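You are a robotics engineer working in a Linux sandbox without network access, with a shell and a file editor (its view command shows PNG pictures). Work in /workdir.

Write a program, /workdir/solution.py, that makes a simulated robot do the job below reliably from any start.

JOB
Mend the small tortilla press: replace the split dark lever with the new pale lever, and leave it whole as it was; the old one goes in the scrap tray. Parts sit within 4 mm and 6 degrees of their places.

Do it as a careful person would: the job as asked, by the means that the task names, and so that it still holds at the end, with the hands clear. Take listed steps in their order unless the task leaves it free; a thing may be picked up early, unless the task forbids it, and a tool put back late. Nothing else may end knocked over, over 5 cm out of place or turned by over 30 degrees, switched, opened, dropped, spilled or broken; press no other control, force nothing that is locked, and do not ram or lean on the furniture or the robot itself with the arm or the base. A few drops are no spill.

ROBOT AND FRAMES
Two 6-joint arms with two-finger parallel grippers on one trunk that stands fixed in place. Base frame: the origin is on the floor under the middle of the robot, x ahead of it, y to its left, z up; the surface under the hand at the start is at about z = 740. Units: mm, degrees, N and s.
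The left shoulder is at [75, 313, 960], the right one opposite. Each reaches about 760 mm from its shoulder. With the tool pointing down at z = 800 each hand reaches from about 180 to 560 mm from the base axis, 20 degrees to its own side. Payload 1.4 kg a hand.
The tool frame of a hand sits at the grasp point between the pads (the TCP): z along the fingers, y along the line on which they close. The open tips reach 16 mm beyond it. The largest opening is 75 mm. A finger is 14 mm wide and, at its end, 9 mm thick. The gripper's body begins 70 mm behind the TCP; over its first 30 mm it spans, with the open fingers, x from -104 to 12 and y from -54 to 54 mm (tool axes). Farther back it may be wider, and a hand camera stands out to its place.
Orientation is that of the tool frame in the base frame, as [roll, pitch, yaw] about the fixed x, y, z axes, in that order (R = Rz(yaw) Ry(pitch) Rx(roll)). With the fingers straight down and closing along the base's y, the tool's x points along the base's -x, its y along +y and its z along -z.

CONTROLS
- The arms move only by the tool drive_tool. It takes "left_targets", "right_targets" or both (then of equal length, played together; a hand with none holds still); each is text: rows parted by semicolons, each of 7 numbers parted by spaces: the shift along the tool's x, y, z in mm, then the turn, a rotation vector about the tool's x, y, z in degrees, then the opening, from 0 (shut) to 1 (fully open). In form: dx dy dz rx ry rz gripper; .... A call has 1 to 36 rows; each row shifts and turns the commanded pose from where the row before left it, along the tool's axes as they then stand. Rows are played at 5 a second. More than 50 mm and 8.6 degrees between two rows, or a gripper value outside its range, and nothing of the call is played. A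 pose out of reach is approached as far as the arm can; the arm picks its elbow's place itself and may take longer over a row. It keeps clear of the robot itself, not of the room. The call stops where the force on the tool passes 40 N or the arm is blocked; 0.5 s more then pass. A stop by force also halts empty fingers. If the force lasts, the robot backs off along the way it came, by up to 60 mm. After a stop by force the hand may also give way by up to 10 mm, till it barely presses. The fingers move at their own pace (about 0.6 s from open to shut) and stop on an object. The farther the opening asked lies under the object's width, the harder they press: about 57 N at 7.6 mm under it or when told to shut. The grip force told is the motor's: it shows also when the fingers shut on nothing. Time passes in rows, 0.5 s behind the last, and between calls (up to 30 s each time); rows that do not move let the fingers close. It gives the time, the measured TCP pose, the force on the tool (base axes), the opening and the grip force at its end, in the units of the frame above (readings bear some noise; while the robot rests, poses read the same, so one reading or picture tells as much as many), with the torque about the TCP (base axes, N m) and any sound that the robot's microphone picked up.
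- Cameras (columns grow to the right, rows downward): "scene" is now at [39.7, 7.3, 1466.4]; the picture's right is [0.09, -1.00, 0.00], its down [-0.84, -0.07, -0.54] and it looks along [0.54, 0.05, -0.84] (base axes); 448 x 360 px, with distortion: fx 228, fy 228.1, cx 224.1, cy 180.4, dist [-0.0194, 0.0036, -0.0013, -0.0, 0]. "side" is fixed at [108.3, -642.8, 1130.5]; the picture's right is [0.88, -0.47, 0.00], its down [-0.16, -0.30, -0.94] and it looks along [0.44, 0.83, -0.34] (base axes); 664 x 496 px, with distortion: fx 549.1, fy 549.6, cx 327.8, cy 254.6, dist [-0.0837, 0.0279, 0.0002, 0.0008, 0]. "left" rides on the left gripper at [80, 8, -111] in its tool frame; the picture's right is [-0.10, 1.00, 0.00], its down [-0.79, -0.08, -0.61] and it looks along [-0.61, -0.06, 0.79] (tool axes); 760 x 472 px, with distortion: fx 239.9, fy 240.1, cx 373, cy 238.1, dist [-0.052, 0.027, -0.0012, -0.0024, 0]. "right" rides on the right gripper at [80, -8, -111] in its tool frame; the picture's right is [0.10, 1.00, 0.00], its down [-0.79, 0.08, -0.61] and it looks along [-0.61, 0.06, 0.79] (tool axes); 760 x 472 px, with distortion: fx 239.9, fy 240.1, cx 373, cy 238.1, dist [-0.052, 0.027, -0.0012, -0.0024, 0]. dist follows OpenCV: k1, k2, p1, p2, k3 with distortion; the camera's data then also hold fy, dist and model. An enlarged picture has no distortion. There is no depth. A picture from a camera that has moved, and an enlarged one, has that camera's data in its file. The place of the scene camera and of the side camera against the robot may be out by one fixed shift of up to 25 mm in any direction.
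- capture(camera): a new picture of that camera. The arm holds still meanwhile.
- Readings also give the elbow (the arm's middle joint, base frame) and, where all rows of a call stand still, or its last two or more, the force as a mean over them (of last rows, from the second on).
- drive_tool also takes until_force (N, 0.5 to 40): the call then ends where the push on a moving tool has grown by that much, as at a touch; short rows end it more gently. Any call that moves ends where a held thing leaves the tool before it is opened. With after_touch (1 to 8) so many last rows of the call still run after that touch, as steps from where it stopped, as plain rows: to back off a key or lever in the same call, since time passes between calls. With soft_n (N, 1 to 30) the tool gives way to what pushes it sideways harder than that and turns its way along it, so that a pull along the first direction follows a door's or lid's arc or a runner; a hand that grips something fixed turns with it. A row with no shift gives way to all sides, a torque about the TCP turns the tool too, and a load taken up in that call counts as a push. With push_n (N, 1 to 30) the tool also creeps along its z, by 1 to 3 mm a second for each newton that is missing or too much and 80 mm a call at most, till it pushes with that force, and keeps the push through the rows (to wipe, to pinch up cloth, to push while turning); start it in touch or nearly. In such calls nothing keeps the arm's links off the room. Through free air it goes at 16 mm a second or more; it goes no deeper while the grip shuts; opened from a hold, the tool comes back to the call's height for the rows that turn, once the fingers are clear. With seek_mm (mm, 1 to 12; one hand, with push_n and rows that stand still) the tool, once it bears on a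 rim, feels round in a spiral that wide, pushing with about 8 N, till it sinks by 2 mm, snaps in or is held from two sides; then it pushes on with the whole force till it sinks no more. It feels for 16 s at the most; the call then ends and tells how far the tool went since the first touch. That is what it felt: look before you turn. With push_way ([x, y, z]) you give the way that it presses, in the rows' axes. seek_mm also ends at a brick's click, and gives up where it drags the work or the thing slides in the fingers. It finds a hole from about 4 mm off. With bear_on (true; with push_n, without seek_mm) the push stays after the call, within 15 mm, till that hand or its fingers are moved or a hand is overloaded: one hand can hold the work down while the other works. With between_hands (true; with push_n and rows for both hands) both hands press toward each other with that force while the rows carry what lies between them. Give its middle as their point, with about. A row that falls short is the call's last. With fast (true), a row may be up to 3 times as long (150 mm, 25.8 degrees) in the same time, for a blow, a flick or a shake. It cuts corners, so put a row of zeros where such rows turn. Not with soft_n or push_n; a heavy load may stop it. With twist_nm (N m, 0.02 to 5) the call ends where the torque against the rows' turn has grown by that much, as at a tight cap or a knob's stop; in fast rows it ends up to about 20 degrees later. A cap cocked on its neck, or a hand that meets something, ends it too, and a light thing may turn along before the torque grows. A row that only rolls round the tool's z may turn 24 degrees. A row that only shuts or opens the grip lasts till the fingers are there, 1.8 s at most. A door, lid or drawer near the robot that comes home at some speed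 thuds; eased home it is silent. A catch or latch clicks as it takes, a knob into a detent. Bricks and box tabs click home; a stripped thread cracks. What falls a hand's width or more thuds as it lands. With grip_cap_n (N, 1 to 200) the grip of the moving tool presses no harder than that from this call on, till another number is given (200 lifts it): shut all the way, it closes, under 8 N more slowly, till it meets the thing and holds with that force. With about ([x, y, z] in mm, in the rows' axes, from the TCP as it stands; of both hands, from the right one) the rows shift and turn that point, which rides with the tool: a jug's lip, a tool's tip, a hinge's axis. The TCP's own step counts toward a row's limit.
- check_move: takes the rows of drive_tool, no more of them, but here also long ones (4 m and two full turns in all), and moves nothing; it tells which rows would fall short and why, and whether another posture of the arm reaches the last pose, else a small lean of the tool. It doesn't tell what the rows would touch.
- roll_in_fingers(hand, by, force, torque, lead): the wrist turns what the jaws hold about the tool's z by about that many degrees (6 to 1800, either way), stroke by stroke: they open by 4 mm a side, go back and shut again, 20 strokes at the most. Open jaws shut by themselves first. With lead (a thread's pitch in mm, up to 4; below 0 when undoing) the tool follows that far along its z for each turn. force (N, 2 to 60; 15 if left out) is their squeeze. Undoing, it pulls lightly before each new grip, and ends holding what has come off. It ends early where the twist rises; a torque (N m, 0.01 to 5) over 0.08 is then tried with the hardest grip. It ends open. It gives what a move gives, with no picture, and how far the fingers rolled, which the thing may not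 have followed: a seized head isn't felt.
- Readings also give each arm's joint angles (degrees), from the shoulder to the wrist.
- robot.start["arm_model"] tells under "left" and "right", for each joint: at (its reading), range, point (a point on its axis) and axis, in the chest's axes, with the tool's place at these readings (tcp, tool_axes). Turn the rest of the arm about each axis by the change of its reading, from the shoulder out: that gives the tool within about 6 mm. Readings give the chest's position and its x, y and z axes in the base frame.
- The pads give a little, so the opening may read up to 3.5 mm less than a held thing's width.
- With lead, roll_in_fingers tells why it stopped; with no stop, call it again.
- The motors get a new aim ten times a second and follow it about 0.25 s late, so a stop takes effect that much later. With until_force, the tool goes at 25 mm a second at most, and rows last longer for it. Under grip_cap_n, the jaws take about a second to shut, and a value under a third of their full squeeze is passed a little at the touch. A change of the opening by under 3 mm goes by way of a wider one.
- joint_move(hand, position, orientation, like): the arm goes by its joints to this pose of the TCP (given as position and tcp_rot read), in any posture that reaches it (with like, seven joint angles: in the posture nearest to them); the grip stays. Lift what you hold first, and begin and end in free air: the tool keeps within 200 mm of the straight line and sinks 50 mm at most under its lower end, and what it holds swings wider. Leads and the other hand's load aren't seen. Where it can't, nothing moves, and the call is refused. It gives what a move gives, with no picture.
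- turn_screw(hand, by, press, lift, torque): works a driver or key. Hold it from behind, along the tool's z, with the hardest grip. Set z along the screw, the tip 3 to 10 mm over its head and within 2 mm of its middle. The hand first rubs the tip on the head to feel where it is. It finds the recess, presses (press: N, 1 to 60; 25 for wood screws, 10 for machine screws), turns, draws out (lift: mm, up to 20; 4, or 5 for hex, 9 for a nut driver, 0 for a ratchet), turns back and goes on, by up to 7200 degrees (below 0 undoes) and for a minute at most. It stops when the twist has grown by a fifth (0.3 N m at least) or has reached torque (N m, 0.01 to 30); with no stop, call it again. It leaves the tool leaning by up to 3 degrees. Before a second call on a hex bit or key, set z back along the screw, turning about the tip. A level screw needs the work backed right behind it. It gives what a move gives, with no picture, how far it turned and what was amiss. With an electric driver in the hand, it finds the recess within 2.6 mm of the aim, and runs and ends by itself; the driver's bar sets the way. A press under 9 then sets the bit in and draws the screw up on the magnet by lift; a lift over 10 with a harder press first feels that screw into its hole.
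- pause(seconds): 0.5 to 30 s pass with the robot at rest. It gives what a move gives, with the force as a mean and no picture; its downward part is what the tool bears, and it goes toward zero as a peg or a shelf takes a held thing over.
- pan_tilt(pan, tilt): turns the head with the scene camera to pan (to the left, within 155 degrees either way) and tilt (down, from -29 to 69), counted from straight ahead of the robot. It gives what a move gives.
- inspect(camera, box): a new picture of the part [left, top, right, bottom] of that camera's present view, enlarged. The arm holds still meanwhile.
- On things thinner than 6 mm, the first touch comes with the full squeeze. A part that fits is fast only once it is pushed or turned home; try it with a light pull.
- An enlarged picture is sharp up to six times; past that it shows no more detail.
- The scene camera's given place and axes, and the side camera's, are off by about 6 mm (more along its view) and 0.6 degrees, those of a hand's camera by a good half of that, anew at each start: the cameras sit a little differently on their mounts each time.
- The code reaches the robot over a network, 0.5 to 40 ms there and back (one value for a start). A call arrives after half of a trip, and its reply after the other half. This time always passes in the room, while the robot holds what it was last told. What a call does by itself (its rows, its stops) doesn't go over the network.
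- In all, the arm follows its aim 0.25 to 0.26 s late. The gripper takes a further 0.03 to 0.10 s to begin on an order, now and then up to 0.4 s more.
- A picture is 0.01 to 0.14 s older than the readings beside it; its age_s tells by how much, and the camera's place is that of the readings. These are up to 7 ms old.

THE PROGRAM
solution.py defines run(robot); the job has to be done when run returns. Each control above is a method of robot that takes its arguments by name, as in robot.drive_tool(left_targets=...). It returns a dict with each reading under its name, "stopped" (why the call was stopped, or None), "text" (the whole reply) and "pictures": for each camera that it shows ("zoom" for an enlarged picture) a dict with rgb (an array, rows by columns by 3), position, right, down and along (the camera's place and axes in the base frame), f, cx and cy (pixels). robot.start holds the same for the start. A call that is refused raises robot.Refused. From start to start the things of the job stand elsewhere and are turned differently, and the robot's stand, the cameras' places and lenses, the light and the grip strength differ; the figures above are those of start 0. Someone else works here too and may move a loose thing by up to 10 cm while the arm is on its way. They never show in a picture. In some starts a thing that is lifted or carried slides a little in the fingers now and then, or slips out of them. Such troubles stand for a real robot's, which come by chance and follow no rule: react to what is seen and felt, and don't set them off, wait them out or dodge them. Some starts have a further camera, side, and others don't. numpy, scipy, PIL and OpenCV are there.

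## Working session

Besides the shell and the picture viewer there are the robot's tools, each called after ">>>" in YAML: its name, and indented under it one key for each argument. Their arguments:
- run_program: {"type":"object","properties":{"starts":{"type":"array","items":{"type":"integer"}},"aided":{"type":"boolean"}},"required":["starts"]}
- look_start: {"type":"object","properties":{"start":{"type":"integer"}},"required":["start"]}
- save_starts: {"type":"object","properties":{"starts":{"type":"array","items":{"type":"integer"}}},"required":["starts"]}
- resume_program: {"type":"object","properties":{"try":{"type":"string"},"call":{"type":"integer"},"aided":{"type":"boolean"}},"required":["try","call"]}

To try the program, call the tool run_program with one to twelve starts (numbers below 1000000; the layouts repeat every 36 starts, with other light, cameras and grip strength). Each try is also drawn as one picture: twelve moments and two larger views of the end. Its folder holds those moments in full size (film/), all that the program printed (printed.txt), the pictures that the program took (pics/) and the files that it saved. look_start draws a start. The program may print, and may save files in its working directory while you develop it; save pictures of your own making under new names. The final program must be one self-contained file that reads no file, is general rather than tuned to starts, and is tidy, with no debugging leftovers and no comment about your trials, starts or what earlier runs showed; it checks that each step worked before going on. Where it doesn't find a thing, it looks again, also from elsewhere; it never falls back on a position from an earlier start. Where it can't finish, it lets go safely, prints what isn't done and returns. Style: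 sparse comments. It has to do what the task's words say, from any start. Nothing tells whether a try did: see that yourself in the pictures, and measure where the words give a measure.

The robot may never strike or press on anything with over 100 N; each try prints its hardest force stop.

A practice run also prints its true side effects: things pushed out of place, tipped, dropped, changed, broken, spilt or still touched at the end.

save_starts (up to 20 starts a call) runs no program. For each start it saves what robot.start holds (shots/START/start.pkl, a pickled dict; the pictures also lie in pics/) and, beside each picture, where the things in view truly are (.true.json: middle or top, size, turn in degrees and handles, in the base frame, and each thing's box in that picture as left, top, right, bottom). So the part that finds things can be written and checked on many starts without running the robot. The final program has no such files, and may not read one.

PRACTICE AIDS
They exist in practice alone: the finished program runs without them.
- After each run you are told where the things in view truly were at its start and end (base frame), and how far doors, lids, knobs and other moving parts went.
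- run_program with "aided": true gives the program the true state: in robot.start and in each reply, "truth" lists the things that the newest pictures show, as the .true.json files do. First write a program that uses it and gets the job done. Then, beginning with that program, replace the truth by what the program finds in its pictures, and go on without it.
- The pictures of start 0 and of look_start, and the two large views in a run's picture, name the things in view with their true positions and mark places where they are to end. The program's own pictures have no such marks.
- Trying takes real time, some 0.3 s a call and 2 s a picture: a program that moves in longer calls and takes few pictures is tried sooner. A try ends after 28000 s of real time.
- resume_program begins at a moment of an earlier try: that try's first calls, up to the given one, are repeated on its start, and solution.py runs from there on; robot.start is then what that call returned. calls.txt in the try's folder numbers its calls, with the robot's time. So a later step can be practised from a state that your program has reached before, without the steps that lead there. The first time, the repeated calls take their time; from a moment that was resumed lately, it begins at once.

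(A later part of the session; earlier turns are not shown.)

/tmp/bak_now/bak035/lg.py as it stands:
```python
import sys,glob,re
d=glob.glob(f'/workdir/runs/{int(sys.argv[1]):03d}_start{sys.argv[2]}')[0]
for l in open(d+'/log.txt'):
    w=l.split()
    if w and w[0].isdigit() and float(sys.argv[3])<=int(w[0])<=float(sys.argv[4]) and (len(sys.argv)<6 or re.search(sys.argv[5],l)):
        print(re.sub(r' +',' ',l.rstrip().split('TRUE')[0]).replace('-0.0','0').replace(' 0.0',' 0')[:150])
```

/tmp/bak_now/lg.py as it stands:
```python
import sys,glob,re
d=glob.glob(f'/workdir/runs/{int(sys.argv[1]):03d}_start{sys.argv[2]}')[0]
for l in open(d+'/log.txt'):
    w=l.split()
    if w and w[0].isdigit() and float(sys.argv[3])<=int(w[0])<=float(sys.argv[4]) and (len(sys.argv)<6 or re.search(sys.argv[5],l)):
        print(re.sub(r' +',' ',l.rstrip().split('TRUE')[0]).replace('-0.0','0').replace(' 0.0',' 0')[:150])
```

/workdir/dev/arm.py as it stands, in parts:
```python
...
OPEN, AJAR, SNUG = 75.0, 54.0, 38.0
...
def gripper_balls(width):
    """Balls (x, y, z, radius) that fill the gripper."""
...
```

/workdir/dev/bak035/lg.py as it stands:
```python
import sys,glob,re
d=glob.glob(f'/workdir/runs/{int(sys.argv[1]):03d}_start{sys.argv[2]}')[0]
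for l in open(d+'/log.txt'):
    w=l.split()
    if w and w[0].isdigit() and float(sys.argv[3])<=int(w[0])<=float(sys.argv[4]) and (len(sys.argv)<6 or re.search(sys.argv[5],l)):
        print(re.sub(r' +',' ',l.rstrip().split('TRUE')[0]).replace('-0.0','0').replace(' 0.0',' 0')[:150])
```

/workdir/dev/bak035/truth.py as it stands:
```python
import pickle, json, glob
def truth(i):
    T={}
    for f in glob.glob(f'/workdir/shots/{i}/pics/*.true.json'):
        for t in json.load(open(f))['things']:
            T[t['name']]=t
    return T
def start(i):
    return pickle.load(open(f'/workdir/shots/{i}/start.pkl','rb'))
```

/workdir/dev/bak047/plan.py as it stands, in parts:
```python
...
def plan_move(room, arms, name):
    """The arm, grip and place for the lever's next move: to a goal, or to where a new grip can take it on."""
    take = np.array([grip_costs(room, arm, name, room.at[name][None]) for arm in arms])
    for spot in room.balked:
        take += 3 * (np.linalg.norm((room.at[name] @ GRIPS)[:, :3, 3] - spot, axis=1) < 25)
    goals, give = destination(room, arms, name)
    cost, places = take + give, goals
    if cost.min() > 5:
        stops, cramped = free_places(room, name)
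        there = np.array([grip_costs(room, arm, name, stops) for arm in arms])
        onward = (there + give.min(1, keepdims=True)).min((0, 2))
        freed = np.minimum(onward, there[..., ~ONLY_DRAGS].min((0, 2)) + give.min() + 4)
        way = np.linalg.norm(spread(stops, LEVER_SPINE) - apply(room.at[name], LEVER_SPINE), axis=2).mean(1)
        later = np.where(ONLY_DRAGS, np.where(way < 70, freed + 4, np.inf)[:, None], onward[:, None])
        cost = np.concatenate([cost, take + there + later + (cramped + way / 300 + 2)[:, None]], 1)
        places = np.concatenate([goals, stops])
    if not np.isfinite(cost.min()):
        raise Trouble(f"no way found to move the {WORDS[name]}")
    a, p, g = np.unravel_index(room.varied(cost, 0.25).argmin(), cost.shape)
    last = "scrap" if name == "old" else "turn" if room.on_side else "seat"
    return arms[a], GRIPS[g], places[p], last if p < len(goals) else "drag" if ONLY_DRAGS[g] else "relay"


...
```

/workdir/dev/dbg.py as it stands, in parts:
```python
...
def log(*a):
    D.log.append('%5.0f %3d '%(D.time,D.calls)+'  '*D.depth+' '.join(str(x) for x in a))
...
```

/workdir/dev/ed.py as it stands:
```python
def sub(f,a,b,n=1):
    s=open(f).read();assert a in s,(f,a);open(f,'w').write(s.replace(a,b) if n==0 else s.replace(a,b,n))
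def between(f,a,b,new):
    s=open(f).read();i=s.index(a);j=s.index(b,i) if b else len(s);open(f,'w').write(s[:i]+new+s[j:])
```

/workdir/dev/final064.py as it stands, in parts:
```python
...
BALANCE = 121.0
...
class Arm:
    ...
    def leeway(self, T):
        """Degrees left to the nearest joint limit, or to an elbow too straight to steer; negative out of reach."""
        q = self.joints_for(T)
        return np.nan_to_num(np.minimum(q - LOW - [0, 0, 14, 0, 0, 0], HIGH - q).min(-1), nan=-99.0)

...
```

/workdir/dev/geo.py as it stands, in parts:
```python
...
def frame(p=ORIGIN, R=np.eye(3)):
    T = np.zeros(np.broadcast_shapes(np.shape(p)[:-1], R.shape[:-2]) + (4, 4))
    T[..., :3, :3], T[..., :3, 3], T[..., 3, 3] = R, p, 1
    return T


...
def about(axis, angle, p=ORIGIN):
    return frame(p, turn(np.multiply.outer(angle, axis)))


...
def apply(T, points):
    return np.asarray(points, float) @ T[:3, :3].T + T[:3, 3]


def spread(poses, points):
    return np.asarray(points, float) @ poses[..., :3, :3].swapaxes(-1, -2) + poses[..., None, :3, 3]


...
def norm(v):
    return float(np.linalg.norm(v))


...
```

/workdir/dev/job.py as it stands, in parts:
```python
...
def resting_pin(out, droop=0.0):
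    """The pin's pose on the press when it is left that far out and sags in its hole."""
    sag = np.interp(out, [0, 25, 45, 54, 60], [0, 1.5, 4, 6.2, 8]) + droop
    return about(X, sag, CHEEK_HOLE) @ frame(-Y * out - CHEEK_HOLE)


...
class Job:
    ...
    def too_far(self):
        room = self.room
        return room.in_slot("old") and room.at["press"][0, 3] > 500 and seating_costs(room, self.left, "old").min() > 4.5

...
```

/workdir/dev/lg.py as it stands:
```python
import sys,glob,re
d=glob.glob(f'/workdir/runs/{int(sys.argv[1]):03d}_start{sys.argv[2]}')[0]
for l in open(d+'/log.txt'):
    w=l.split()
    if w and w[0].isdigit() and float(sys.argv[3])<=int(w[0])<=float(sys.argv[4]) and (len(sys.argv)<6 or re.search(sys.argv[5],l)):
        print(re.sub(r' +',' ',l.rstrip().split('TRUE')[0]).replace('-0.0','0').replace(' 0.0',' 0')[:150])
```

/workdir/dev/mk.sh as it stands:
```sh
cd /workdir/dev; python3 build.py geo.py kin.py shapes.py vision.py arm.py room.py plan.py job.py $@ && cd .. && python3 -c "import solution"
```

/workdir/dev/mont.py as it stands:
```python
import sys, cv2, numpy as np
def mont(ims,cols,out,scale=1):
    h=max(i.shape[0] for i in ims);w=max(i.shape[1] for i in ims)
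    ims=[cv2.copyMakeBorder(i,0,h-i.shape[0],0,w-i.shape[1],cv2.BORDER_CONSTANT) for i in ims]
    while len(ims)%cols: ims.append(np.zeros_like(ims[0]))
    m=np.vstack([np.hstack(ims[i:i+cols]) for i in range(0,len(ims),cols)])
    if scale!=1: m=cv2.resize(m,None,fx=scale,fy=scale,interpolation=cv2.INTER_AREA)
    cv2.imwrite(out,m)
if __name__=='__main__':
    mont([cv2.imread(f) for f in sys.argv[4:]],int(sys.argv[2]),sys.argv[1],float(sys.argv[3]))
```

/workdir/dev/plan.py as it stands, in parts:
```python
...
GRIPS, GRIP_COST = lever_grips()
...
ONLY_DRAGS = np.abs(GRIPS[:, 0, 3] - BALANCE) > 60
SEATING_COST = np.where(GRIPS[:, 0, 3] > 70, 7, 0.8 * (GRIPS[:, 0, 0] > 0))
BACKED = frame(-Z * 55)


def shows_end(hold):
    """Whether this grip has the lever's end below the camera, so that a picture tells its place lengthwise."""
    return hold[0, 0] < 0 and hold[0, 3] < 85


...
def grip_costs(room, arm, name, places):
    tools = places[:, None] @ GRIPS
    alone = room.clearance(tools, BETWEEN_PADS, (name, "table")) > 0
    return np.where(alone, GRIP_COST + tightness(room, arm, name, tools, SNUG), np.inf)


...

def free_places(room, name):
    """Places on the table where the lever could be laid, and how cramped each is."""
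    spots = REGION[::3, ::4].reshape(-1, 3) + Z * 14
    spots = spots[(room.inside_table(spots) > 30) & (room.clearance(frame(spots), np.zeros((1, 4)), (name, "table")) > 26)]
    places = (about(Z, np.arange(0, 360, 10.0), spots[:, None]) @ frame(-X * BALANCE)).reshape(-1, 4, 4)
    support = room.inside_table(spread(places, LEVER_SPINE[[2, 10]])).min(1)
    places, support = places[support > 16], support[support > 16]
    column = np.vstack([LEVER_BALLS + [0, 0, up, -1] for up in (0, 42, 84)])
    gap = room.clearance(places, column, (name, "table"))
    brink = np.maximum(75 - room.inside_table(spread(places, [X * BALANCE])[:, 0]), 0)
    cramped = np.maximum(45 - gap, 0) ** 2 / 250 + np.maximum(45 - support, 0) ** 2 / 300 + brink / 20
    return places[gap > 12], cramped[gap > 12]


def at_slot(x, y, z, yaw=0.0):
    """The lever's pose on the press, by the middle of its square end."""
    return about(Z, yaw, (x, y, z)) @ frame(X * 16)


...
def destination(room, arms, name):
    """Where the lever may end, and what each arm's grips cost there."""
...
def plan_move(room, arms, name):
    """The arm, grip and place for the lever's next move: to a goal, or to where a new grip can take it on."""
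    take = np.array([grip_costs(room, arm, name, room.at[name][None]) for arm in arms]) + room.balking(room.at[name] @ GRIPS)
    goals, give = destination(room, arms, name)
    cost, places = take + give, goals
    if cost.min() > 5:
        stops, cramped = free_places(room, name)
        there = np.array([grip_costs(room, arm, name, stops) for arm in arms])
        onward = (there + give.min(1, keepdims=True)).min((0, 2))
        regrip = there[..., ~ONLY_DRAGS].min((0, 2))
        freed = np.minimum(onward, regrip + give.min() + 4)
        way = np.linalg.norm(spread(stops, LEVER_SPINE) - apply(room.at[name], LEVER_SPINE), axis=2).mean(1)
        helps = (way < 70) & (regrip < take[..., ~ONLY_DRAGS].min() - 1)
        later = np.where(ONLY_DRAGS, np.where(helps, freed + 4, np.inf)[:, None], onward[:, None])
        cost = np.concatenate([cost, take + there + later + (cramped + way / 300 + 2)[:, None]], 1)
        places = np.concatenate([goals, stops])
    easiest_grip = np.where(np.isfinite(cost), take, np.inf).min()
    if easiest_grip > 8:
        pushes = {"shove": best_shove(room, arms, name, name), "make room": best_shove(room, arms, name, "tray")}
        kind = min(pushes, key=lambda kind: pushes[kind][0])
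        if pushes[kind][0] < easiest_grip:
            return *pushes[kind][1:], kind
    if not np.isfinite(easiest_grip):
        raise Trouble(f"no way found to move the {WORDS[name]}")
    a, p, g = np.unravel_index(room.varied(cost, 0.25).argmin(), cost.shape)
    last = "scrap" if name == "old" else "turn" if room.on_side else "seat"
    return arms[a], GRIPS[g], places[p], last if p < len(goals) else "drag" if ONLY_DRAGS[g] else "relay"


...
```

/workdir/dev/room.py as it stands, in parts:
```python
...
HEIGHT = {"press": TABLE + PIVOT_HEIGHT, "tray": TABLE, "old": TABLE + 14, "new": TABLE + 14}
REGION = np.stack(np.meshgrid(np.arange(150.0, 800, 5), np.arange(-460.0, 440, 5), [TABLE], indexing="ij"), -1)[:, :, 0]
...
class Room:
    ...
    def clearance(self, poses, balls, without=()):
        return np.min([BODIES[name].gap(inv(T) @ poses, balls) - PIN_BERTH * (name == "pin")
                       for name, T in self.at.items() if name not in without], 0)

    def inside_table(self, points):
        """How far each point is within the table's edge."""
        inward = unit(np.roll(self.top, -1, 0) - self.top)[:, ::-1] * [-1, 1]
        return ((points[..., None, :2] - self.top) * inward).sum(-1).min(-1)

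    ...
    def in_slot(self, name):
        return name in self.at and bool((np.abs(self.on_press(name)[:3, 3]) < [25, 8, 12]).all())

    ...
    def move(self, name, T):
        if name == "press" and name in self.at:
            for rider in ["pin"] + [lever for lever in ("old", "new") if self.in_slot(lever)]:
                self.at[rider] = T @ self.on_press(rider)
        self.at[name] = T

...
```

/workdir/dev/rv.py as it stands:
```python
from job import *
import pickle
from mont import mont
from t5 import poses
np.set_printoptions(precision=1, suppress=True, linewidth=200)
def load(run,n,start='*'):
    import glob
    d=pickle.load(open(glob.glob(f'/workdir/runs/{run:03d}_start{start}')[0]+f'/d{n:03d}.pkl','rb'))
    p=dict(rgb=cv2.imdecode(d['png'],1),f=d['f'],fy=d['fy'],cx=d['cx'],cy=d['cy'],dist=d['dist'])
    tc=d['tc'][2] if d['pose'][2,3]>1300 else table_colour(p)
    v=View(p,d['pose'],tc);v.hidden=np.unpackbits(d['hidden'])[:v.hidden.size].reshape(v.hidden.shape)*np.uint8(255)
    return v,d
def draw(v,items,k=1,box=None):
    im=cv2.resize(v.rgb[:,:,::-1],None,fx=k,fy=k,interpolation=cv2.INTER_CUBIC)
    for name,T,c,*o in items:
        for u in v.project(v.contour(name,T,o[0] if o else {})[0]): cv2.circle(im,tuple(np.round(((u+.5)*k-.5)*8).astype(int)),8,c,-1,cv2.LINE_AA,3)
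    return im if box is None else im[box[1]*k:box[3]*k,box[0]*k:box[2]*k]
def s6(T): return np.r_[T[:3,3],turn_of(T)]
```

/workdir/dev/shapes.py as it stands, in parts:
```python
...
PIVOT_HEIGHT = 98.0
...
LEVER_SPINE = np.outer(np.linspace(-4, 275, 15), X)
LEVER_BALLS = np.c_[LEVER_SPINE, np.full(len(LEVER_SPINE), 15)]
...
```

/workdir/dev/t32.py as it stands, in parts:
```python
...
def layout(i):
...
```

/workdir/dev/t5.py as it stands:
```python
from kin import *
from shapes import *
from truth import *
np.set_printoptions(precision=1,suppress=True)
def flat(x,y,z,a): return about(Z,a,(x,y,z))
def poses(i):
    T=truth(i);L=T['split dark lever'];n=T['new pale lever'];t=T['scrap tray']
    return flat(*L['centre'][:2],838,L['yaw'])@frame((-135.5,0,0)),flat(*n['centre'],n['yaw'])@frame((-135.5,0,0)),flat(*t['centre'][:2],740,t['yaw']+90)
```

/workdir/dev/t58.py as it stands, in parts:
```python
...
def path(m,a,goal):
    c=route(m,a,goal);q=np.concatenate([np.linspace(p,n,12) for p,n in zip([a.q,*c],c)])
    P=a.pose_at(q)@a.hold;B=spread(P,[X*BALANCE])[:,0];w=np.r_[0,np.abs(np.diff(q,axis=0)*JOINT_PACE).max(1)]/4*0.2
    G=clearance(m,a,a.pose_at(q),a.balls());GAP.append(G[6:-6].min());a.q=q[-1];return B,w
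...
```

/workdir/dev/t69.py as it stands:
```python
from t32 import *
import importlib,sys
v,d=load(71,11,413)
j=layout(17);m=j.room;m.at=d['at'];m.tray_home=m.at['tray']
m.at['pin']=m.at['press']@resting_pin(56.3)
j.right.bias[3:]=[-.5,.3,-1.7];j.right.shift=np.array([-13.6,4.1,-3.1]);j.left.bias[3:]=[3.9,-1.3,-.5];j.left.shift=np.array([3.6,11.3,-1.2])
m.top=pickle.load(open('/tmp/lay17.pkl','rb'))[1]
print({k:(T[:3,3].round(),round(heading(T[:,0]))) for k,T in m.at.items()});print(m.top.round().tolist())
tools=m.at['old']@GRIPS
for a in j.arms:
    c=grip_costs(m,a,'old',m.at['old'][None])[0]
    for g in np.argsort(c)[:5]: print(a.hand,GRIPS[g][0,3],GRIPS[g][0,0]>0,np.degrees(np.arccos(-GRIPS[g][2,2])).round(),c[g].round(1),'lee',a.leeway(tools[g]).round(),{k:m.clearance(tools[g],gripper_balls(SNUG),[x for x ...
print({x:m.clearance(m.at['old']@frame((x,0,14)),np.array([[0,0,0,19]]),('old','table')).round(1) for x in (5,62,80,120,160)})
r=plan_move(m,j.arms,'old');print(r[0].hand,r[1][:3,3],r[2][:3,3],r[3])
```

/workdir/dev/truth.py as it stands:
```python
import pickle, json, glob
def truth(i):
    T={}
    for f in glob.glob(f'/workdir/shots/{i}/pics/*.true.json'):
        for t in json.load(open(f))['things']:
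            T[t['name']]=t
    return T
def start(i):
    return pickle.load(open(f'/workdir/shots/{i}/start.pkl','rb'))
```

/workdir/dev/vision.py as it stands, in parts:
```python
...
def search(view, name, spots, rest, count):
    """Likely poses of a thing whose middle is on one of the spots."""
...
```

View /tmp/m.png

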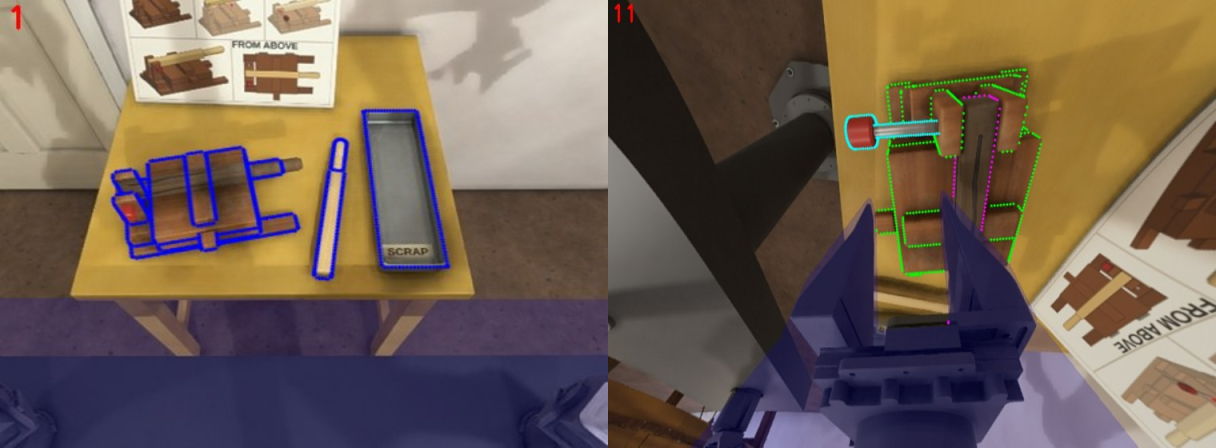

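```bash
cd /workdir/dev; cat >> t69.py <<'E'
name='old';arms=j.arms;room=m
take = np.array([grip_costs(room, arm, name, room.at[name][None]) for arm in arms])
goals, give = destination(room, arms, name);print('give',give.min((1,2)),'direct',(take+give).min())
stops, cramped = free_places(room, name)
there = np.array([grip_costs(room, arm, name, stops) for arm in arms])
print(len(stops),'L',np.isfinite(there[0]+take[0]).any(1).sum(),'R',np.isfinite(there[1]+give[1].min(0)).any(1).sum())
mid=spread(stops,[X*BALANCE])[:,0]
for k,ok in (('L',np.isfinite(there[0]+take[0]).any(1)),('R',np.isfinite(there[1]+give[1].min(0)).any(1)),('all',np.ones(len(stops),bool))):
    print(k,sorted(set(map(tuple,mid[ok][:,:2].round().astype(int).tolist())))[:60])
for g in goals:
    print([ (a.hand,a.leeway(g@GRIPS[~ONLY_DRAGS]).max().round()) for a in arms])
E
python3 t69.py | tail -8 | cut -c1-900; mkdir -p /tmp/old; cp bak066/*.py rv.py t32.py t69.py mont.py t5.py truth.py /tmp/old/; cd /tmp/old; python3 t69.py 2>&1 | sed -n 14,15p | cut -c1-200
```

```text
left [303.   -7.1   7.4] [228.   24.6   7.4] shove
give [inf 1.1] direct inf
672 L 146 R 0
L [(390, 320), (405, 320), (420, 320), (570, 220), (570, 240), (570, 260), (570, 280), (585, 160), (585, 180), (585, 200), (585, 220), (585, 240), (585, 260), (585, 280), (600, 120), (600, 140), (600, 160), (600, 180), (600, 200), (600, 220), (600, 240), (600, 260), (600, 280), (615, 60), (615, 80), (615, 100), (615, 120), (615, 140), (615, 160), (615, 180), (615, 200), (615, 220), (615, 240), (615, 260), (615, 280), (630, 40), (630, 60), (630, 80), (630, 100), (630, 120), (630, 140), (630, 160), (630, 180), (630, 200), (630, 220), (630, 240), (630, 260), (630, 280), (645, 40), (645, 60), (645, 80), (645, 100), (645, 120), (645, 140), (645, 160),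 (645, 180), (645, 200), (645, 220), (645, 240), (645, 260)]
R []
all [(375, 320), (390, 320), (405, 320), (420, 320), (435, 320), (570, 220), (570, 240), (570, 260), (570, 280), (570, 300), (570, 320), (585, 120), (585, 140), (585, 160), (585, 180), (585, 200), (585, 220), (585, 240), (585, 260), (585, 280), (585, 300), (585, 320), (600, 80), (600, 100), (600, 120), (600, 140), (600, 160), (600, 180), (600, 200), (600, 220), (600, 240), (600, 260), (600, 280), (600, 300), (615, 60), (615, 80), (615, 100), (615, 120), (615, 140), (615, 160), (615, 180), (615, 200), (615, 220), (615, 240), (615, 260), (615, 280), (615, 300), (630, 20), (630, 40), (630, 60), (630, 80), (630, 100), (630, 120), (630, 140), (630, 160), (630, 180), (630, 200), (630, 220), (630, 240), (630, 260)]
[('left', np.float64(-99.0)), ('right', np.float64(71.0))]
[('left', np.float64(-99.0)), ('right', np.float64(72.0))]
left [303.   -7.1   7.4] [228.   24.6   7.4] shove
give [inf 1.1] direct inf
```

```bash
cd /workdir/dev; mkdir -p bak071; cp geo.py kin.py shapes.py vision.py arm.py room.py plan.py job.py bak071/; cat > /tmp/p2.py <<'E'
import sys
sys.path.insert(0,'/workdir/dev')
from ed import *
sub('plan.py','BACKED = frame(-Z * 55)\n','''BACKED = frame(-Z * 55)
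ACROSS_RUNNERS = np.array([about(Z, yaw, (245, y, 28 - PIVOT_HEIGHT)) @ frame(-X * BALANCE)
                           for yaw in (-90, 90) for y in range(-45, 46, 15)])
''')
between('plan.py','def free_places(','def at_slot(','''def free_places(room, name):
    """Places on the table or across the press's runners where the lever could be laid, and how cramped each is."""
    spots = REGION[::3, ::4].reshape(-1, 3) + Z * 14
    spots = spots[(room.inside_table(spots) > 30) & (room.clearance(frame(spots), np.zeros((1, 4)), (name, "table")) > 26)]
    flat = (about(Z, np.arange(0, 360, 10.0), spots[:, None]) @ frame(-X * BALANCE)).reshape(-1, 4, 4)
    flat, raised = flat[room.inside_table(spread(flat, LEVER_SPINE[[2, 10]])).min(1) > 16], room.at["press"] @ ACROSS_RUNNERS
    places = np.concatenate([flat, raised])
    column = np.vstack([LEVER_BALLS + [0, 0, up, -1] for up in (0, 42, 84)])
    gap = np.r_[room.clearance(flat, column, (name, "table")), room.clearance(raised, column, (name, "table", "press")).clip(max=30)]
    support = room.inside_table(spread(places, LEVER_SPINE[[2, 10]])).min(1)
    brink = np.maximum(75 - room.inside_table(spread(places, [X * BALANCE])[:, 0]), 0)
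    cramped = np.maximum(45 - gap, 0) ** 2 / 250 + np.maximum(45 - support, 0) ** 2 / 300 + brink / 20
    return places[gap > 12], cramped[gap > 12]


''')
sub('plan.py','helps = (way < 70) & (regrip','helps = (way < 70) & (stops[:, 2, 3] < HEIGHT[name] + 1) & (regrip')
sub('plan.py','easiest_grip = np.where(np.isfinite(cost), take, np.inf).min()\n    if easiest_grip > 8:','easiest_grip = np.where(np.isfinite(cost) | ~ONLY_DRAGS, take, np.inf).min()\n    if easiest_grip > 8 and not room.in_slot(name):')
sub('plan.py','if not np.isfinite(easiest_grip):','if not np.isfinite(cost.min()):')
E
python3 /tmp/p2.py; python3 t69.py | sed -n 14,16p | cut -c1-200
cat > t70.py <<'E'
from t32 import *
import sys,time
from multiprocessing import Pool
def one(x):
    i,k=x
    j=layout(i);m=j.room;g=np.random.default_rng(i*100+k)
    if k:
        S=about(Z,g.normal()*0.6,g.normal(size=3)*[8,8,0])
        m.at={n:T if n in('robot','table') else S@T for n,T in m.at.items()};m.top=apply(S,np.c_[m.top,0*m.top[:,0]])[:,:2]+[g.uniform(-5,10),0]
        for a in j.arms: a.bias[3:]=g.normal(size=3)*3;a.shift=S[:3,3]+g.normal(size=3)*6
        m.at['robot']=frame(S[:3,3]);m.tray_home=m.at['tray']
    if j.too_far(): m.move('press',frame(-26*m.at['press'][:3,1])@m.at['press'])
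    m.at['pin']=m.at['press']@resting_pin(56);o=''
    for name in ('old','new'):
        for n in range(4):
            try: a,h,pl,kind=plan_move(m,j.arms,name)
            except Trouble: o+=' X';break
            o+=f' {name[0]}{a.hand[0]}{h[0,3]:.0f}'
            if kind not in('scrap','seat'):
                o+=f':{kind[:2]}'+('B' if pl[2,3]>760 else '')+f'{m.inside_table(apply(pl,X*BALANCE)):.0f}'
                if pl[2,3]>760: o+='/%.0f'%m.clearance(pl@h,gripper_balls(SNUG),(name,'table'))
            m.at[name]=pl
            if kind not in('relay','drag'): break
    return o
if __name__=='__main__':
    K=list(map(int,sys.argv[1].split(',')));I=list(map(int,sys.argv[2:])) or [i for i in range(36) if i!=30]
    R=Pool(2).map(one,[(i,k) for i in I for k in K],1)
    for n,i in enumerate(I): print(i,' |'.join(R[n*len(K):(n+1)*len(K)]))
E
OMP_NUM_THREADS=1 OPENBLAS_NUM_THREADS=1 timeout 540 python3 t70.py 0,1,2
```

```text
left [120.   0.   8.] [386.4   7.  768. ] relay
give [inf 1.1] direct inf
682 L 152 R 10
0  or160 nr120:re170 nl62 | or160 nr120:re74 nl62 | or160 nr120:re185 nl62
1  ol120:re35 or120 nl62 | ol120:re36 or120 nl62 | ol120:re88 or120 nl62
2  or120 nr120:re180 nl62 | or120 nr120:re162 nl62 | or120 nr120:re185 nl62
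3  ol80 nl62 | ol160 nl62 | ol160 nl62
4  or160 nl62 | or160 nl62 | or160 nl62
5  ol120:re50 or62 nr120:re120 nl62 | ol120:re43 or62 nr120:re127 nl62 | ol120:re47 or62 nr120:re118 nl62
6  ol62 nl62 | ol62 nl62 | ol62 nl62
7  or120 nr120:reB194/10 nl62 | or120 nr120:reB185/10 nl62 | or120 nr120:reB191/10 nl62
8  ol62 nr120:re115 nl62 | ol120:re139 or120 nr120:re109 nl62 | ol120:re124 or120 nr120:re139 nl62
9  ol120:reB185/9 or120 nr120:reB185/9 nl62 | or160 nr120:re144 nl62 | or160 nr120:re142 nl62
10  ol120:re85 or120 nl62 | ol120:re106 or120 nl62 | ol120:re83 or120 nl62
11  ol120:re35 or120 nr120:re155 nl62 | ol120:re42 or120 nr120:re132 nl62 | ol120:re128 or120 nr120:re128 nl62
12  or120 nr62 | or120 nr62 | or120 nr62
13  ol120:re75 or120 nr120:re90 nl62 | ol120:re70 or120 nr120:re99 nl62 | ol120:re60 or120 nr120:re90 nl62
14  or120 nl62 | or120 nl62 | or120 nr120:reB209/9 nl62
15  ol120:re60 or120 nl62 | or160 nl62 | ol120:reB159/10 or120 nl62
16  ol62 nr120:re165 nl62 | or160 nr120:re164 nl62 | or160 nl120:re138 nl62
17  ol120:reB211/10 or120 nl62 | ol120:reB204/10 or120 nl62 | ol120:reB214/10 or120 nl62
18  ol120:re80 or120 nr120:re140 nl62 | ol120:re89 or120 nr120:re164 nl62 | ol120:re78 or120 nr120:re122 nl62
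19  or120 nl62 | or120 nl120:re93 nl62 | or120 nr120:re99 nl62
20  or160 nl120:re185 nl62 | or160 nl120:re178 nl62 | or160 nl120:re145 nl62
21  ol120:re70 or120 nl62 | ol120:re74 or120 nl62 | ol120:re73 or120 nl62
22  or160 nr120:re85 nl62 | or160 nr120:re82 nr160 | or160 nr120:re85 nl62
23  ol62 nl62 | ol62 nl62 | ol62 nl62
24  ol120:re170 or120 nr120:re170 nl62 | ol160:re196 or120 nr120:re151 nl62 | ol62:re78 or120 nr120:re168 nl62
25  ol62 nl62 | ol62 nl62 | ol62 nl62
26  or120 nr120:re270 nl62 | or120 nr120:re267 nl62 | or120 nl120:re260 nl62
27  ol120:re115 or120 nl62 | ol120:re112 or120 nl62 | ol120:re109 or120 nl62
28  ol120:reB182/9 or120 nr120:re130 nl62 | ol62:reB185/13 or120 nr120:re136 nl62 | ol120:reB184/9 or120 nr120:re151 nl62
29  ol62 nl62 | ol62 nl62 | ol62 nl62
31  ol120:re80 or120 nl62 | ol120:re78 or120 nl62 | ol120:re84 or120 nl62
32  or160 nl62 | or160 nl62 | or160 nl62
33  ol120:reB275/10 or120 nl62 | or120 nl62 | or120 nl62
34  or120 nr120:re195 nl62 | or120 nr120:re203 nl62 | or120 nr120:re206 nl62
35  or120 nl62 | or120 nl62 | or120 nl62
```

```bash
cd /workdir/dev; cat > /tmp/p3.py <<'E'
import sys
sys.path.insert(0,'/workdir/dev')
from ed import *
between('plan.py','ACROSS_RUNNERS = ','\n\ndef shows_end','''ACROSS_PRESS = np.array([about(Z, yaw, (x, y, z)) @ frame(-X * BALANCE)
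                         for x, z in ((245, -70), (171, -18)) for yaw in (-90, 90) for y in range(-45, 46, 15)])
''')
sub('plan.py','ACROSS_RUNNERS','ACROSS_PRESS')
sub('plan.py',"""Places on the table or across the press's runners where""","""Places on the table, or across the press's runners or lid, where""")
sub('t70.py',"('B' if pl[2,3]>760 else '')","('L' if pl[2,3]>790 else 'B' if pl[2,3]>760 else '')")
E
python3 /tmp/p3.py; OMP_NUM_THREADS=1 OPENBLAS_NUM_THREADS=1 timeout 540 python3 t70.py 0,1,2 | grep "L\|B\|X\|re[0-7][0-9] "
```

```text
0  or160 nr120:re170 nl62 | or160 nr120:re74 nl62 | or160 nr120:re185 nl62
1  ol120:re35 or120 nl62 | ol120:re36 or120 nl62 | ol62:reL243/12 or120 nl62
5  ol62:reL172/12 or120 nr120:re120 nl62 | ol62:reL164/13 or120 nr120:re127 nl62 | ol62:reL170/13 or120 nr120:re118 nl62
7  or120 nr120:reB194/10 nl62 | or120 nr120:reB185/10 nl62 | or120 nr120:reB191/10 nl62
9  ol120:reB185/9 or120 nr120:reB185/9 nl62 | or160 nr120:re144 nl62 | or160 nr120:re142 nl62
11  ol120:reL194/6 or120 nr120:re155 nl62 | ol120:re42 or120 nr120:re132 nl62 | ol120:re128 or120 nr120:re128 nl62
13  ol120:re75 or120 nr120:re90 nl62 | ol120:re70 or120 nr120:re99 nl62 | ol120:re60 or120 nr120:re90 nl62
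14  or120 nl62 | or120 nl62 | or120 nr120:reB209/9 nl62
15  ol120:re60 or120 nl62 | or160 nl62 | ol120:reB159/10 or120 nl62
17  ol120:reB211/10 or120 nl62 | ol120:reB204/10 or120 nl62 | ol120:reB214/10 or120 nl62
18  ol120:re80 or120 nr120:re140 nl62 | ol120:re89 or120 nr120:re164 nl62 | ol120:re78 or120 nr120:re122 nl62
21  ol120:re70 or120 nl62 | ol120:re74 or120 nl62 | ol120:re73 or120 nl62
24  ol120:re170 or120 nr120:re170 nl62 | ol160:re196 or120 nr120:re151 nl62 | ol62:re78 or120 nr120:re168 nl62
28  ol120:reB182/9 or120 nr120:re130 nl62 | ol120:reL177/6 or120 nr120:re136 nl62 | ol120:reB184/9 or120 nr120:re151 nl62
31  ol120:re80 or120 nl62 | ol120:re78 or120 nl62 | ol120:re84 or120 nl62
33  ol120:reL201/6 or120 nl62 | or120 nl62 | or120 nl62
```

```bash
cd /workdir/dev; cat > t71.py <<'E'
from t32 import *
import sys
for i in map(int,sys.argv[1:]):
  for k in (0,1):
    j=layout(i);m=room=j.room;g=np.random.default_rng(i*100+k);arms=j.arms;name='old'
    if k:
        S=about(Z,g.normal()*0.6,g.normal(size=3)*[8,8,0])
        m.at={n:T if n in('robot','table') else S@T for n,T in m.at.items()};m.top=apply(S,np.c_[m.top,0*m.top[:,0]])[:,:2]+[g.uniform(-5,10),0]
        for a in j.arms: a.bias[3:]=g.normal(size=3)*3;a.shift=S[:3,3]+g.normal(size=3)*6
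        m.at['robot']=frame(S[:3,3])
    m.at['pin']=m.at['press']@resting_pin(56)
    take = np.array([grip_costs(room, arm, name, room.at[name][None]) for arm in arms])
    goals, give = destination(room, arms, name)
    stops, cramped = free_places(room, name)
    there = np.array([grip_costs(room, arm, name, stops) for arm in arms])
    on=there + give.min(1, keepdims=True);onward=on.min((0,2))
    way = np.linalg.norm(spread(stops, LEVER_SPINE) - apply(room.at[name], LEVER_SPINE), axis=2).mean(1)
    c=np.where(ONLY_DRAGS,np.inf,take+there+(onward+cramped+way/300+2)[:,None])
    for z in (754,768,820):
        cc=np.where((abs(stops[:,2,3]-z)<2)[:,None],c,np.inf);a,p,h=np.unravel_index(cc.argmin(),cc.shape)
        if not np.isfinite(cc.min()): continue
        h2=on[1,p].argmin()
        print(i,k,z,'%.1f'%cc.min(),'cramped %.1f'%cramped[p],'take %.1f lay %.1f onward %.1f'%(take[a,0,h],there[a,p,h],onward[p]),'lee',arms[0].leeway(stops[p]@GRIPS[h]).round(),arms[1].leeway(stops[p]@GRIPS[h2]).round(),'x',GRIPS[h,0,3],GRIPS[h2,0,3],'p',[round(np.degrees(np.arccos(-GRIPS[x][2,2]))) for x in (h,h2)])
E
OMP_NUM_THREADS=1 python3 t71.py 1 11 13 21 15
```

```text
1 0 754 8.7 cramped 3.4 take 1.1 lay 0.1 onward 1.2 lee 51.0 68.0 x 120.0 120.0 p [24, 24]
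1 0 820 8.7 cramped 0.9 take 1.4 lay 1.6 onward 2.5 lee 26.0 22.0 x 62.0 120.0 p [30, 30]
1 1 754 8.6 cramped 3.2 take 1.1 lay 0.1 onward 1.2 lee 52.0 68.0 x 120.0 120.0 p [24, 24]
1 1 820 9.4 cramped 0.9 take 1.2 lay 1.3 onward 3.7 lee 23.0 25.0 x 120.0 120.0 p [30, 35]
11 0 754 10.5 cramped 5.2 take 1.1 lay 0.1 onward 1.2 lee 56.0 36.0 x 120.0 120.0 p [24, 24]
11 0 820 9.4 cramped 0.9 take 1.2 lay 2.6 onward 2.3 lee 18.0 54.0 x 120.0 120.0 p [30, 24]
11 1 754 10.1 cramped 4.8 take 1.2 lay 0.1 onward 1.2 lee 39.0 38.0 x 120.0 120.0 p [17, 24]
13 0 754 6.8 cramped 1.5 take 1.2 lay 0.3 onward 1.3 lee 57.0 43.0 x 120.0 120.0 p [30, 24]
13 0 768 16.7 cramped 4.0 take 3.7 lay 4.8 onward 1.8 lee 14.0 43.0 x 62.0 120.0 p [45, 24]
13 0 820 8.1 cramped 0.9 take 1.2 lay 1.3 onward 2.3 lee 22.0 30.0 x 120.0 120.0 p [30, 24]
13 1 754 6.2 cramped 0.5 take 1.1 lay 0.6 onward 1.3 lee 56.0 60.0 x 120.0 120.0 p [24, 24]
13 1 768 15.5 cramped 4.0 take 2.9 lay 4.3 onward 1.8 lee 14.0 49.0 x 62.0 120.0 p [40, 24]
13 1 820 7.9 cramped 0.9 take 1.2 lay 1.2 onward 2.3 lee 28.0 38.0 x 120.0 120.0 p [30, 24]
21 0 754 7.4 cramped 1.3 take 1.1 lay 0.2 onward 2.0 lee 33.0 31.0 x 120.0 120.0 p [24, 30]
21 0 820 10.5 cramped 0.9 take 1.2 lay 3.7 onward 2.4 lee 16.0 27.0 x 120.0 120.0 p [30, 30]
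21 1 754 6.0 cramped 0.6 take 1.1 lay 0.1 onward 1.2 lee 28.0 24.0 x 120.0 120.0 p [24, 24]
21 1 820 13.6 cramped 0.9 take 2.8 lay 5.2 onward 2.4 lee 14.0 29.0 x 120.0 120.0 p [40, 30]
15 0 754 6.6 cramped 1.0 take 1.2 lay 0.1 onward 1.4 lee 39.0 28.0 x 120.0 120.0 p [24, 30]
15 0 768 7.2 cramped 0.9 take 1.2 lay 0.5 onward 2.0 lee 68.0 22.0 x 120.0 120.0 p [24, 30]
15 1 754 7.2 cramped 1.3 take 0.9 lay 0.9 onward 1.5 lee 45.0 27.0 x 160.0 120.0 p [17, 30]
15 1 768 6.8 cramped 0.9 take 1.2 lay 0.4 onward 1.7 lee 59.0 24.0 x 120.0 120.0 p [17, 24]
```

```bash
cd /workdir/dev; sed -i 's|/ 300 + brink / 20|/ 300 + brink / 10|' plan.py; grep -c "brink / 10" plan.py; sh mk.sh dbg.py
```

```text
1
```

>>> run_program:
  starts: [413,433,437,443,465,439,460,469]
  aided: true

```text
start 413: the program ran to its end; ended at 382 s after 213 calls; force stops 0; side effects: none; picture: runs/072_start413/film.png
truly, at the start (base frame, mm): small tortilla press middle [472.0, 144.0, 798.0], turned -78.0 degrees; new pale lever middle [475.0, -76.0, 754.0], turned -8.0 degrees; red-knobbed pivot pin middle [439.0, 259.0, 838.0], turned -78.0 degrees; split dark lever middle [475.0, 128.0, 838.0], turned -78.0 degrees; mend tray top [512.0, -200.0, 744.0], turned -90.0 degrees; small tortilla press lid middle [468.0, 151.0, 797.0], turned to -0.0 degrees (shut 0.0, open 105.0); scrap tray middle [512.0, -200.0, 757.0], turned -90.0 degrees
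truly, at the end (base frame, mm): small tortilla press middle [472.0, 144.0, 798.0], turned -78.0 degrees; new pale lever middle [476.0, 128.0, 838.0], turned -78.0 degrees; red-knobbed pivot pin middle [440.0, 259.0, 838.0], turned -78.0 degrees; split dark lever middle [514.0, -202.0, 758.0], turned 0.0 degrees; mend tray top [512.0, -200.0, 744.0], turned -90.0 degrees; small tortilla press lid middle [468.0, 151.0, 797.0], turned to -0.0 degrees (shut 0.0, open 105.0); scrap tray middle [512.0, -200.0, 757.0], turned -90.0 degrees
truly, parts that move: small tortilla press lid turns from 0 (shut) to 105 (open) degrees: -0 at the start, -0 to -0 on the way, -0 at the end
Done: the pale lever is pinned in the press and the dark one lies in the scrap tray.

start 433: the program ran to its end; ended at 375 s after 204 calls; force stops 0; side effects: none; picture: runs/072_start433/film.png
truly, at the start (base frame, mm): small tortilla press middle [545.0, 126.0, 798.0], turned -54.0 degrees; new pale lever middle [547.0, -87.0, 754.0], turned -2.0 degrees; red-knobbed pivot pin middle [467.0, 218.0, 838.0], turned -54.0 degrees; split dark lever middle [554.0, 114.0, 838.0], turned -54.0 degrees; mend tray top [512.0, -200.0, 744.0], turned -90.0 degrees; small tortilla press lid middle [538.0, 132.0, 797.0], turned to -0.0 degrees (shut 0.0, open 105.0); scrap tray middle [512.0, -200.0, 757.0], turned -90.0 degrees
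truly, at the end (base frame, mm): small tortilla press middle [545.0, 126.0, 798.0], turned -54.0 degrees; new pale lever middle [555.0, 114.0, 838.0], turned -54.0 degrees; red-knobbed pivot pin middle [467.0, 218.0, 838.0], turned -54.0 degrees; split dark lever middle [520.0, -199.0, 758.0], turned 180.0 degrees; mend tray top [512.0, -200.0, 744.0], turned -90.0 degrees
truly, parts that move: small tortilla press lid turns from 0 (shut) to 105 (open) degrees: -0 at the start, -0 to -0 on the way, -0 at the end
Done: the pale lever is pinned in the press and the dark one lies in the scrap tray.

start 437: the program ran to its end; ended at 412 s after 234 calls; force stops 0; side effects: none; picture: runs/072_start437/film.png
truly, at the start (base frame, mm): small tortilla press middle [525.0, 35.0, 798.0], turned -64.0 degrees; new pale lever middle [562.0, -180.0, 754.0], turned -4.0 degrees; red-knobbed pivot pin middle [465.0, 140.0, 838.0], turned -64.0 degrees; split dark lever middle [531.0, 21.0, 838.0], turned -64.0 degrees; mend tray top [562.0, -300.0, 744.0], turned -90.0 degrees; small tortilla press lid middle [519.0, 42.0, 797.0], turned to -0.0 degrees (shut 0.0, open 105.0); scrap tray middle [562.0, -300.0, 757.0], turned -90.0 degrees
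truly, at the end (base frame, mm): small tortilla press middle [525.0, 35.0, 798.0], turned -64.0 degrees; new pale lever middle [531.0, 21.0, 838.0], turned -65.0 degrees; red-knobbed pivot pin middle [466.0, 140.0, 838.0], turned -65.0 degrees; split dark lever middle [565.0, -301.0, 758.0], turned 0.0 degrees; mend tray top [562.0, -300.0, 744.0], turned -90.0 degrees; scrap tray middle [562.0, -300.0, 757.0], turned -90.0 degrees
truly, parts that move: small tortilla press lid turns from 0 (shut) to 105 (open) degrees: -0 at the start, -0 to -0 on the way, -0 at the end
Done: the pale lever is pinned in the press and the dark one lies in the scrap tray.

start 443: the program ran to its end; ended at 562 s after 300 calls; force stops 0; side effects: none; picture: runs/072_start443/film.png
truly, at the start (base frame, mm): small tortilla press middle [442.0, 5.0, 798.0], turned -56.0 degrees; new pale lever middle [517.0, -234.0, 754.0], turned 2.0 degrees; red-knobbed pivot pin middle [368.0, 100.0, 838.0], turned -56.0 degrees; split dark lever middle [451.0, -8.0, 838.0], turned -56.0 degrees; mend tray top [462.0, -350.0, 744.0], turned -90.0 degrees; small tortilla press lid middle [436.0, 11.0, 797.0], turned to -0.0 degrees (shut 0.0, open 105.0); scrap tray middle [462.0, -350.0, 757.0], turned -90.0 degrees
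truly, at the end (base frame, mm): small tortilla press middle [442.0, 5.0, 798.0], turned -56.0 degrees; new pale lever middle [451.0, -7.0, 838.0], turned -56.0 degrees; red-knobbed pivot pin middle [368.0, 100.0, 838.0], turned -56.0 degrees; split dark lever middle [466.0, -351.0, 758.0], turned 1.0 degrees; mend tray top [462.0, -350.0, 744.0], turned -90.0 degrees; scrap tray middle [462.0, -350.0, 757.0], turned -90.0 degrees
truly, parts that move: small tortilla press lid turns from 0 (shut) to 105 (open) degrees: -0 at the start, -0 to -0 on the way, -0 at the end
t193 grasp Setback: the pale lever isn't where it was.
t300 settle Setback: the left arm fell short: stopped in row 1 (left hand): the held thing left the tool; the commanded pose is now the measured one.
t360 lift Setback: the pale lever doesn't come up.
Done: the pale lever is pinned in the press and the dark one lies in the scrap tray.

start 465: the program ran to its end; ended at 411 s after 237 calls; force stops 0; side effects: none; picture: runs/072_start465/film.png
truly, at the start (base frame, mm): small tortilla press middle [405.0, 92.0, 798.0], turned -62.0 degrees; new pale lever middle [464.0, -123.0, 754.0], turned -2.0 degrees; red-knobbed pivot pin middle [341.0, 194.0, 838.0], turned -62.0 degrees; split dark lever middle [412.0, 78.0, 838.0], turned -62.0 degrees; mend tray top [412.0, -250.0, 744.0], turned -90.0 degrees; small tortilla press lid middle [400.0, 98.0, 797.0], turned to -0.0 degrees (shut 0.0, open 105.0); scrap tray middle [412.0, -250.0, 757.0], turned -90.0 degrees
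truly, at the end (base frame, mm): small tortilla press middle [405.0, 92.0, 798.0], turned -62.0 degrees; new pale lever middle [412.0, 78.0, 838.0], turned -63.0 degrees; red-knobbed pivot pin middle [342.0, 194.0, 838.0], turned -62.0 degrees; split dark lever middle [411.0, -252.0, 758.0], turned 0.0 degrees; mend tray top [412.0, -250.0, 744.0], turned -90.0 degrees; scrap tray middle [412.0, -250.0, 757.0], turned -90.0 degrees
truly, parts that move: small tortilla press lid turns from 0 (shut) to 105 (open) degrees: -0 at the start, -0 to -0 on the way, -0 at the end
Done: the pale lever is pinned in the press and the dark one lies in the scrap tray.

start 439: the program ran to its end; ended at 361 s after 195 calls; force stops 0; side effects: none; picture: runs/072_start439/film.png
truly, at the start (base frame, mm): small tortilla press middle [397.0, 4.0, 798.0], turned -104.0 degrees; new pale lever middle [446.0, -202.0, 754.0], turned 4.0 degrees; red-knobbed pivot pin middle [418.0, 123.0, 838.0], turned -104.0 degrees; split dark lever middle [393.0, -11.0, 838.0], turned -104.0 degrees; mend tray top [412.0, -300.0, 744.0], turned -90.0 degrees; scrap tray middle [412.0, -300.0, 757.0], turned -90.0 degrees; small tortilla press lid middle [397.0, 13.0, 797.0], turned to -0.0 degrees (shut 0.0, open 105.0)
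truly, at the end (base frame, mm): small tortilla press middle [397.0, 4.0, 798.0], turned -104.0 degrees; new pale lever middle [393.0, -11.0, 838.0], turned -104.0 degrees; red-knobbed pivot pin middle [419.0, 123.0, 838.0], turned -104.0 degrees; split dark lever middle [401.0, -303.0, 758.0], turned -180.0 degrees; mend tray top [412.0, -300.0, 744.0], turned -90.0 degrees; scrap tray middle [412.0, -300.0, 757.0], turned -90.0 degrees
truly, parts that move: small tortilla press lid turns from 0 (shut) to 105 (open) degrees: -0 at the start, -0 to -0 on the way, -0 at the end
Done: the pale lever is pinned in the press and the dark one lies in the scrap tray.

start 460: the program ran to its end; ended at 450 s after 252 calls; force stops 0; side effects: none; picture: runs/072_start460/film.png
truly, at the start (base frame, mm): small tortilla press middle [479.0, 64.0, 798.0], turned -73.0 degrees; new pale lever middle [546.0, -175.0, 754.0], turned -2.0 degrees; red-knobbed pivot pin middle [436.0, 176.0, 838.0], turned -73.0 degrees; split dark lever middle [483.0, 49.0, 838.0], turned -73.0 degrees; mend tray top [512.0, -300.0, 744.0], turned -90.0 degrees; small tortilla press lid middle [475.0, 71.0, 797.0], turned to -0.0 degrees (shut 0.0, open 105.0); scrap tray middle [512.0, -300.0, 757.0], turned -90.0 degrees
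truly, at the end (base frame, mm): small tortilla press middle [479.0, 64.0, 798.0], turned -73.0 degrees; new pale lever middle [483.0, 50.0, 838.0], turned -73.0 degrees; red-knobbed pivot pin middle [436.0, 177.0, 838.0], turned -73.0 degrees; split dark lever middle [513.0, -298.0, 758.0], turned 0.0 degrees; mend tray top [512.0, -300.0, 744.0], turned -90.0 degrees; scrap tray middle [512.0, -300.0, 757.0], turned -90.0 degrees
truly, parts that move: small tortilla press lid turns from 0 (shut) to 105 (open) degrees: -0 at the start, -0 to -0 on the way, -0 at the end
Done: the pale lever is pinned in the press and the dark one lies in the scrap tray.

start 469: the program ran to its end; ended at 388 s after 208 calls; force stops 0; side effects: none; picture: runs/072_start469/film.png
truly, at the start (base frame, mm): small tortilla press middle [545.0, 126.0, 798.0], turned -54.0 degrees; new pale lever middle [547.0, -87.0, 754.0], turned -2.0 degrees; red-knobbed pivot pin middle [467.0, 218.0, 838.0], turned -54.0 degrees; split dark lever middle [554.0, 114.0, 838.0], turned -54.0 degrees; mend tray top [512.0, -200.0, 744.0], turned -90.0 degrees; small tortilla press lid middle [538.0, 132.0, 797.0], turned to -0.0 degrees (shut 0.0, open 105.0); scrap tray middle [512.0, -200.0, 757.0], turned -90.0 degrees
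truly, at the end (base frame, mm): small tortilla press middle [545.0, 126.0, 798.0], turned -54.0 degrees; new pale lever middle [554.0, 113.0, 838.0], turned -54.0 degrees; red-knobbed pivot pin middle [467.0, 218.0, 838.0], turned -54.0 degrees; split dark lever middle [515.0, -200.0, 758.0], turned -180.0 degrees; mend tray top [512.0, -200.0, 744.0], turned -90.0 degrees; scrap tray middle [512.0, -200.0, 757.0], turned -90.0 degrees
truly, parts that move: small tortilla press lid turns from 0 (shut) to 105 (open) degrees: -0 at the start, -0 to -0 on the way, -0 at the end
Done: the pale lever is pinned in the press and the dark one lies in the scrap tray.
```

```bash
cd /workdir/dev; for s in 413 433 437 443 465 439 460 469; do echo $s $(python3 lg.py 72 $s 0 2000 'plan.*relay' | sed 's/.*plan//; s/from.*to//'); done
```

```text
413 left x 120.0 tw 0 p 17 [381.2 6.4 768. ] 12 relay
433 left x 120.0 tw 0 p 24 [450.5 104.8 754. ] -120 relay
437 left x 62.0 tw 0 p 30 [406. -87.6 820. ] 25 relay right x 120.0 tw 0 p 17 [ 345.8 -159. 754. ] -10 relay
443 left x 120.0 tw 0 p 30 [ 335.7 -159.4 820. ] 34 relay right x 120.0 tw 0 p 17 [ 267.3 -102.2 754. ] -40 relay right x 120.0 tw 0 p 17 [ 270.2 -139.5 754. ] -30 relay
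465 left x 120.0 tw 0 p 24 [288.5 -37.6 820. ] 27 relay
439 right x 120.0 tw 0 p 17 [ 286. -109.2 768. ] -14 relay
460 left x 120.0 tw 0 p 30 [ 350.2 -110. 768. ] 17 relay right x 120.0 tw 0 p 17 [ 315.8 -139. 754. ] -10 relay
469 left x 120.0 tw 0 p 24 [282.3 157.8 754. ] -40 relay
```

```bash
cd /workdir/dev; python3 - <<'E'
import cv2,re,sys
sys.path.insert(0,'/workdir/dev')
from mont import mont
ims=[]
for s in (413,437,465):
    L=open(f'/workdir/runs/072_start{s}/log.txt').read().split('\n')
    i=[k for k,l in enumerate(L) if 'grasp right old' in l][0]
    n=[int(re.search(r'#(\d+)',l).group(1)) for l in L[i:] if '#' in l][0]
    print(s,[re.sub(' +',' ',l)[:70] for l in L[i:i+8] if '#' in l or 'fingers' in l])
    ims.append(cv2.resize(cv2.imread(f'/workdir/runs/072_start{s}/d{n:03d}.jpg'),(760,472)))
mont(ims,3,'/tmp/m.png',0.6)
E
diff bak066/plan.py plan.py | grep -c '^[<>]'; awk 'length>140{print FILENAME": "FNR}' geo.py kin.py shapes.py vision.py arm.py room.py plan.py job.py
```

```text
413 [' 155 74 #16 old q0.91 c0.88 d 3.3 4.7 -4.8 -1.0 -0.1 -0.4', ' 161 77 #17 old q0.89 c0.94 d -0.3 -0.4 2.7 -0.1 0.3 0.3', ' 171 85 fingers 0 27.3 55.1', ' 174 87 #18 old q0.84 c0.92 d 0.8 0.6 -1.4 -0.0 -0.6 -0.3']
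437 [' 154 78 #16 old q0.92 c0.91 d 0.1 6.3 -1.3 0.2 -0.5 0.2', ' 159 81 #17 old q0.91 c0.95 d -0.4 -0.4 1.1 -0.4 0.1 0.2', ' 167 87 fingers 0 27.3 58.1', ' 170 89 #18 old q0.86 c0.94 d -1.0 0.4 -0.7 -0.0 -0.1 -0.3']
465 [' 154 74 #16 old q0.88 c0.85 d -0.7 -1.4 -3.1 -1.1 -0.0 -0.1', ' 159 77 #17 old q0.93 c0.75 d 1.7 0.8 3.5 0.6 0.2 0.3', ' 167 83 fingers 0 27.4 52.8', ' 169 85 #18 old q0.92 c0.84 d 0.1 0.3 -1.3 -0.0 -0.4 -0.2']
103
```

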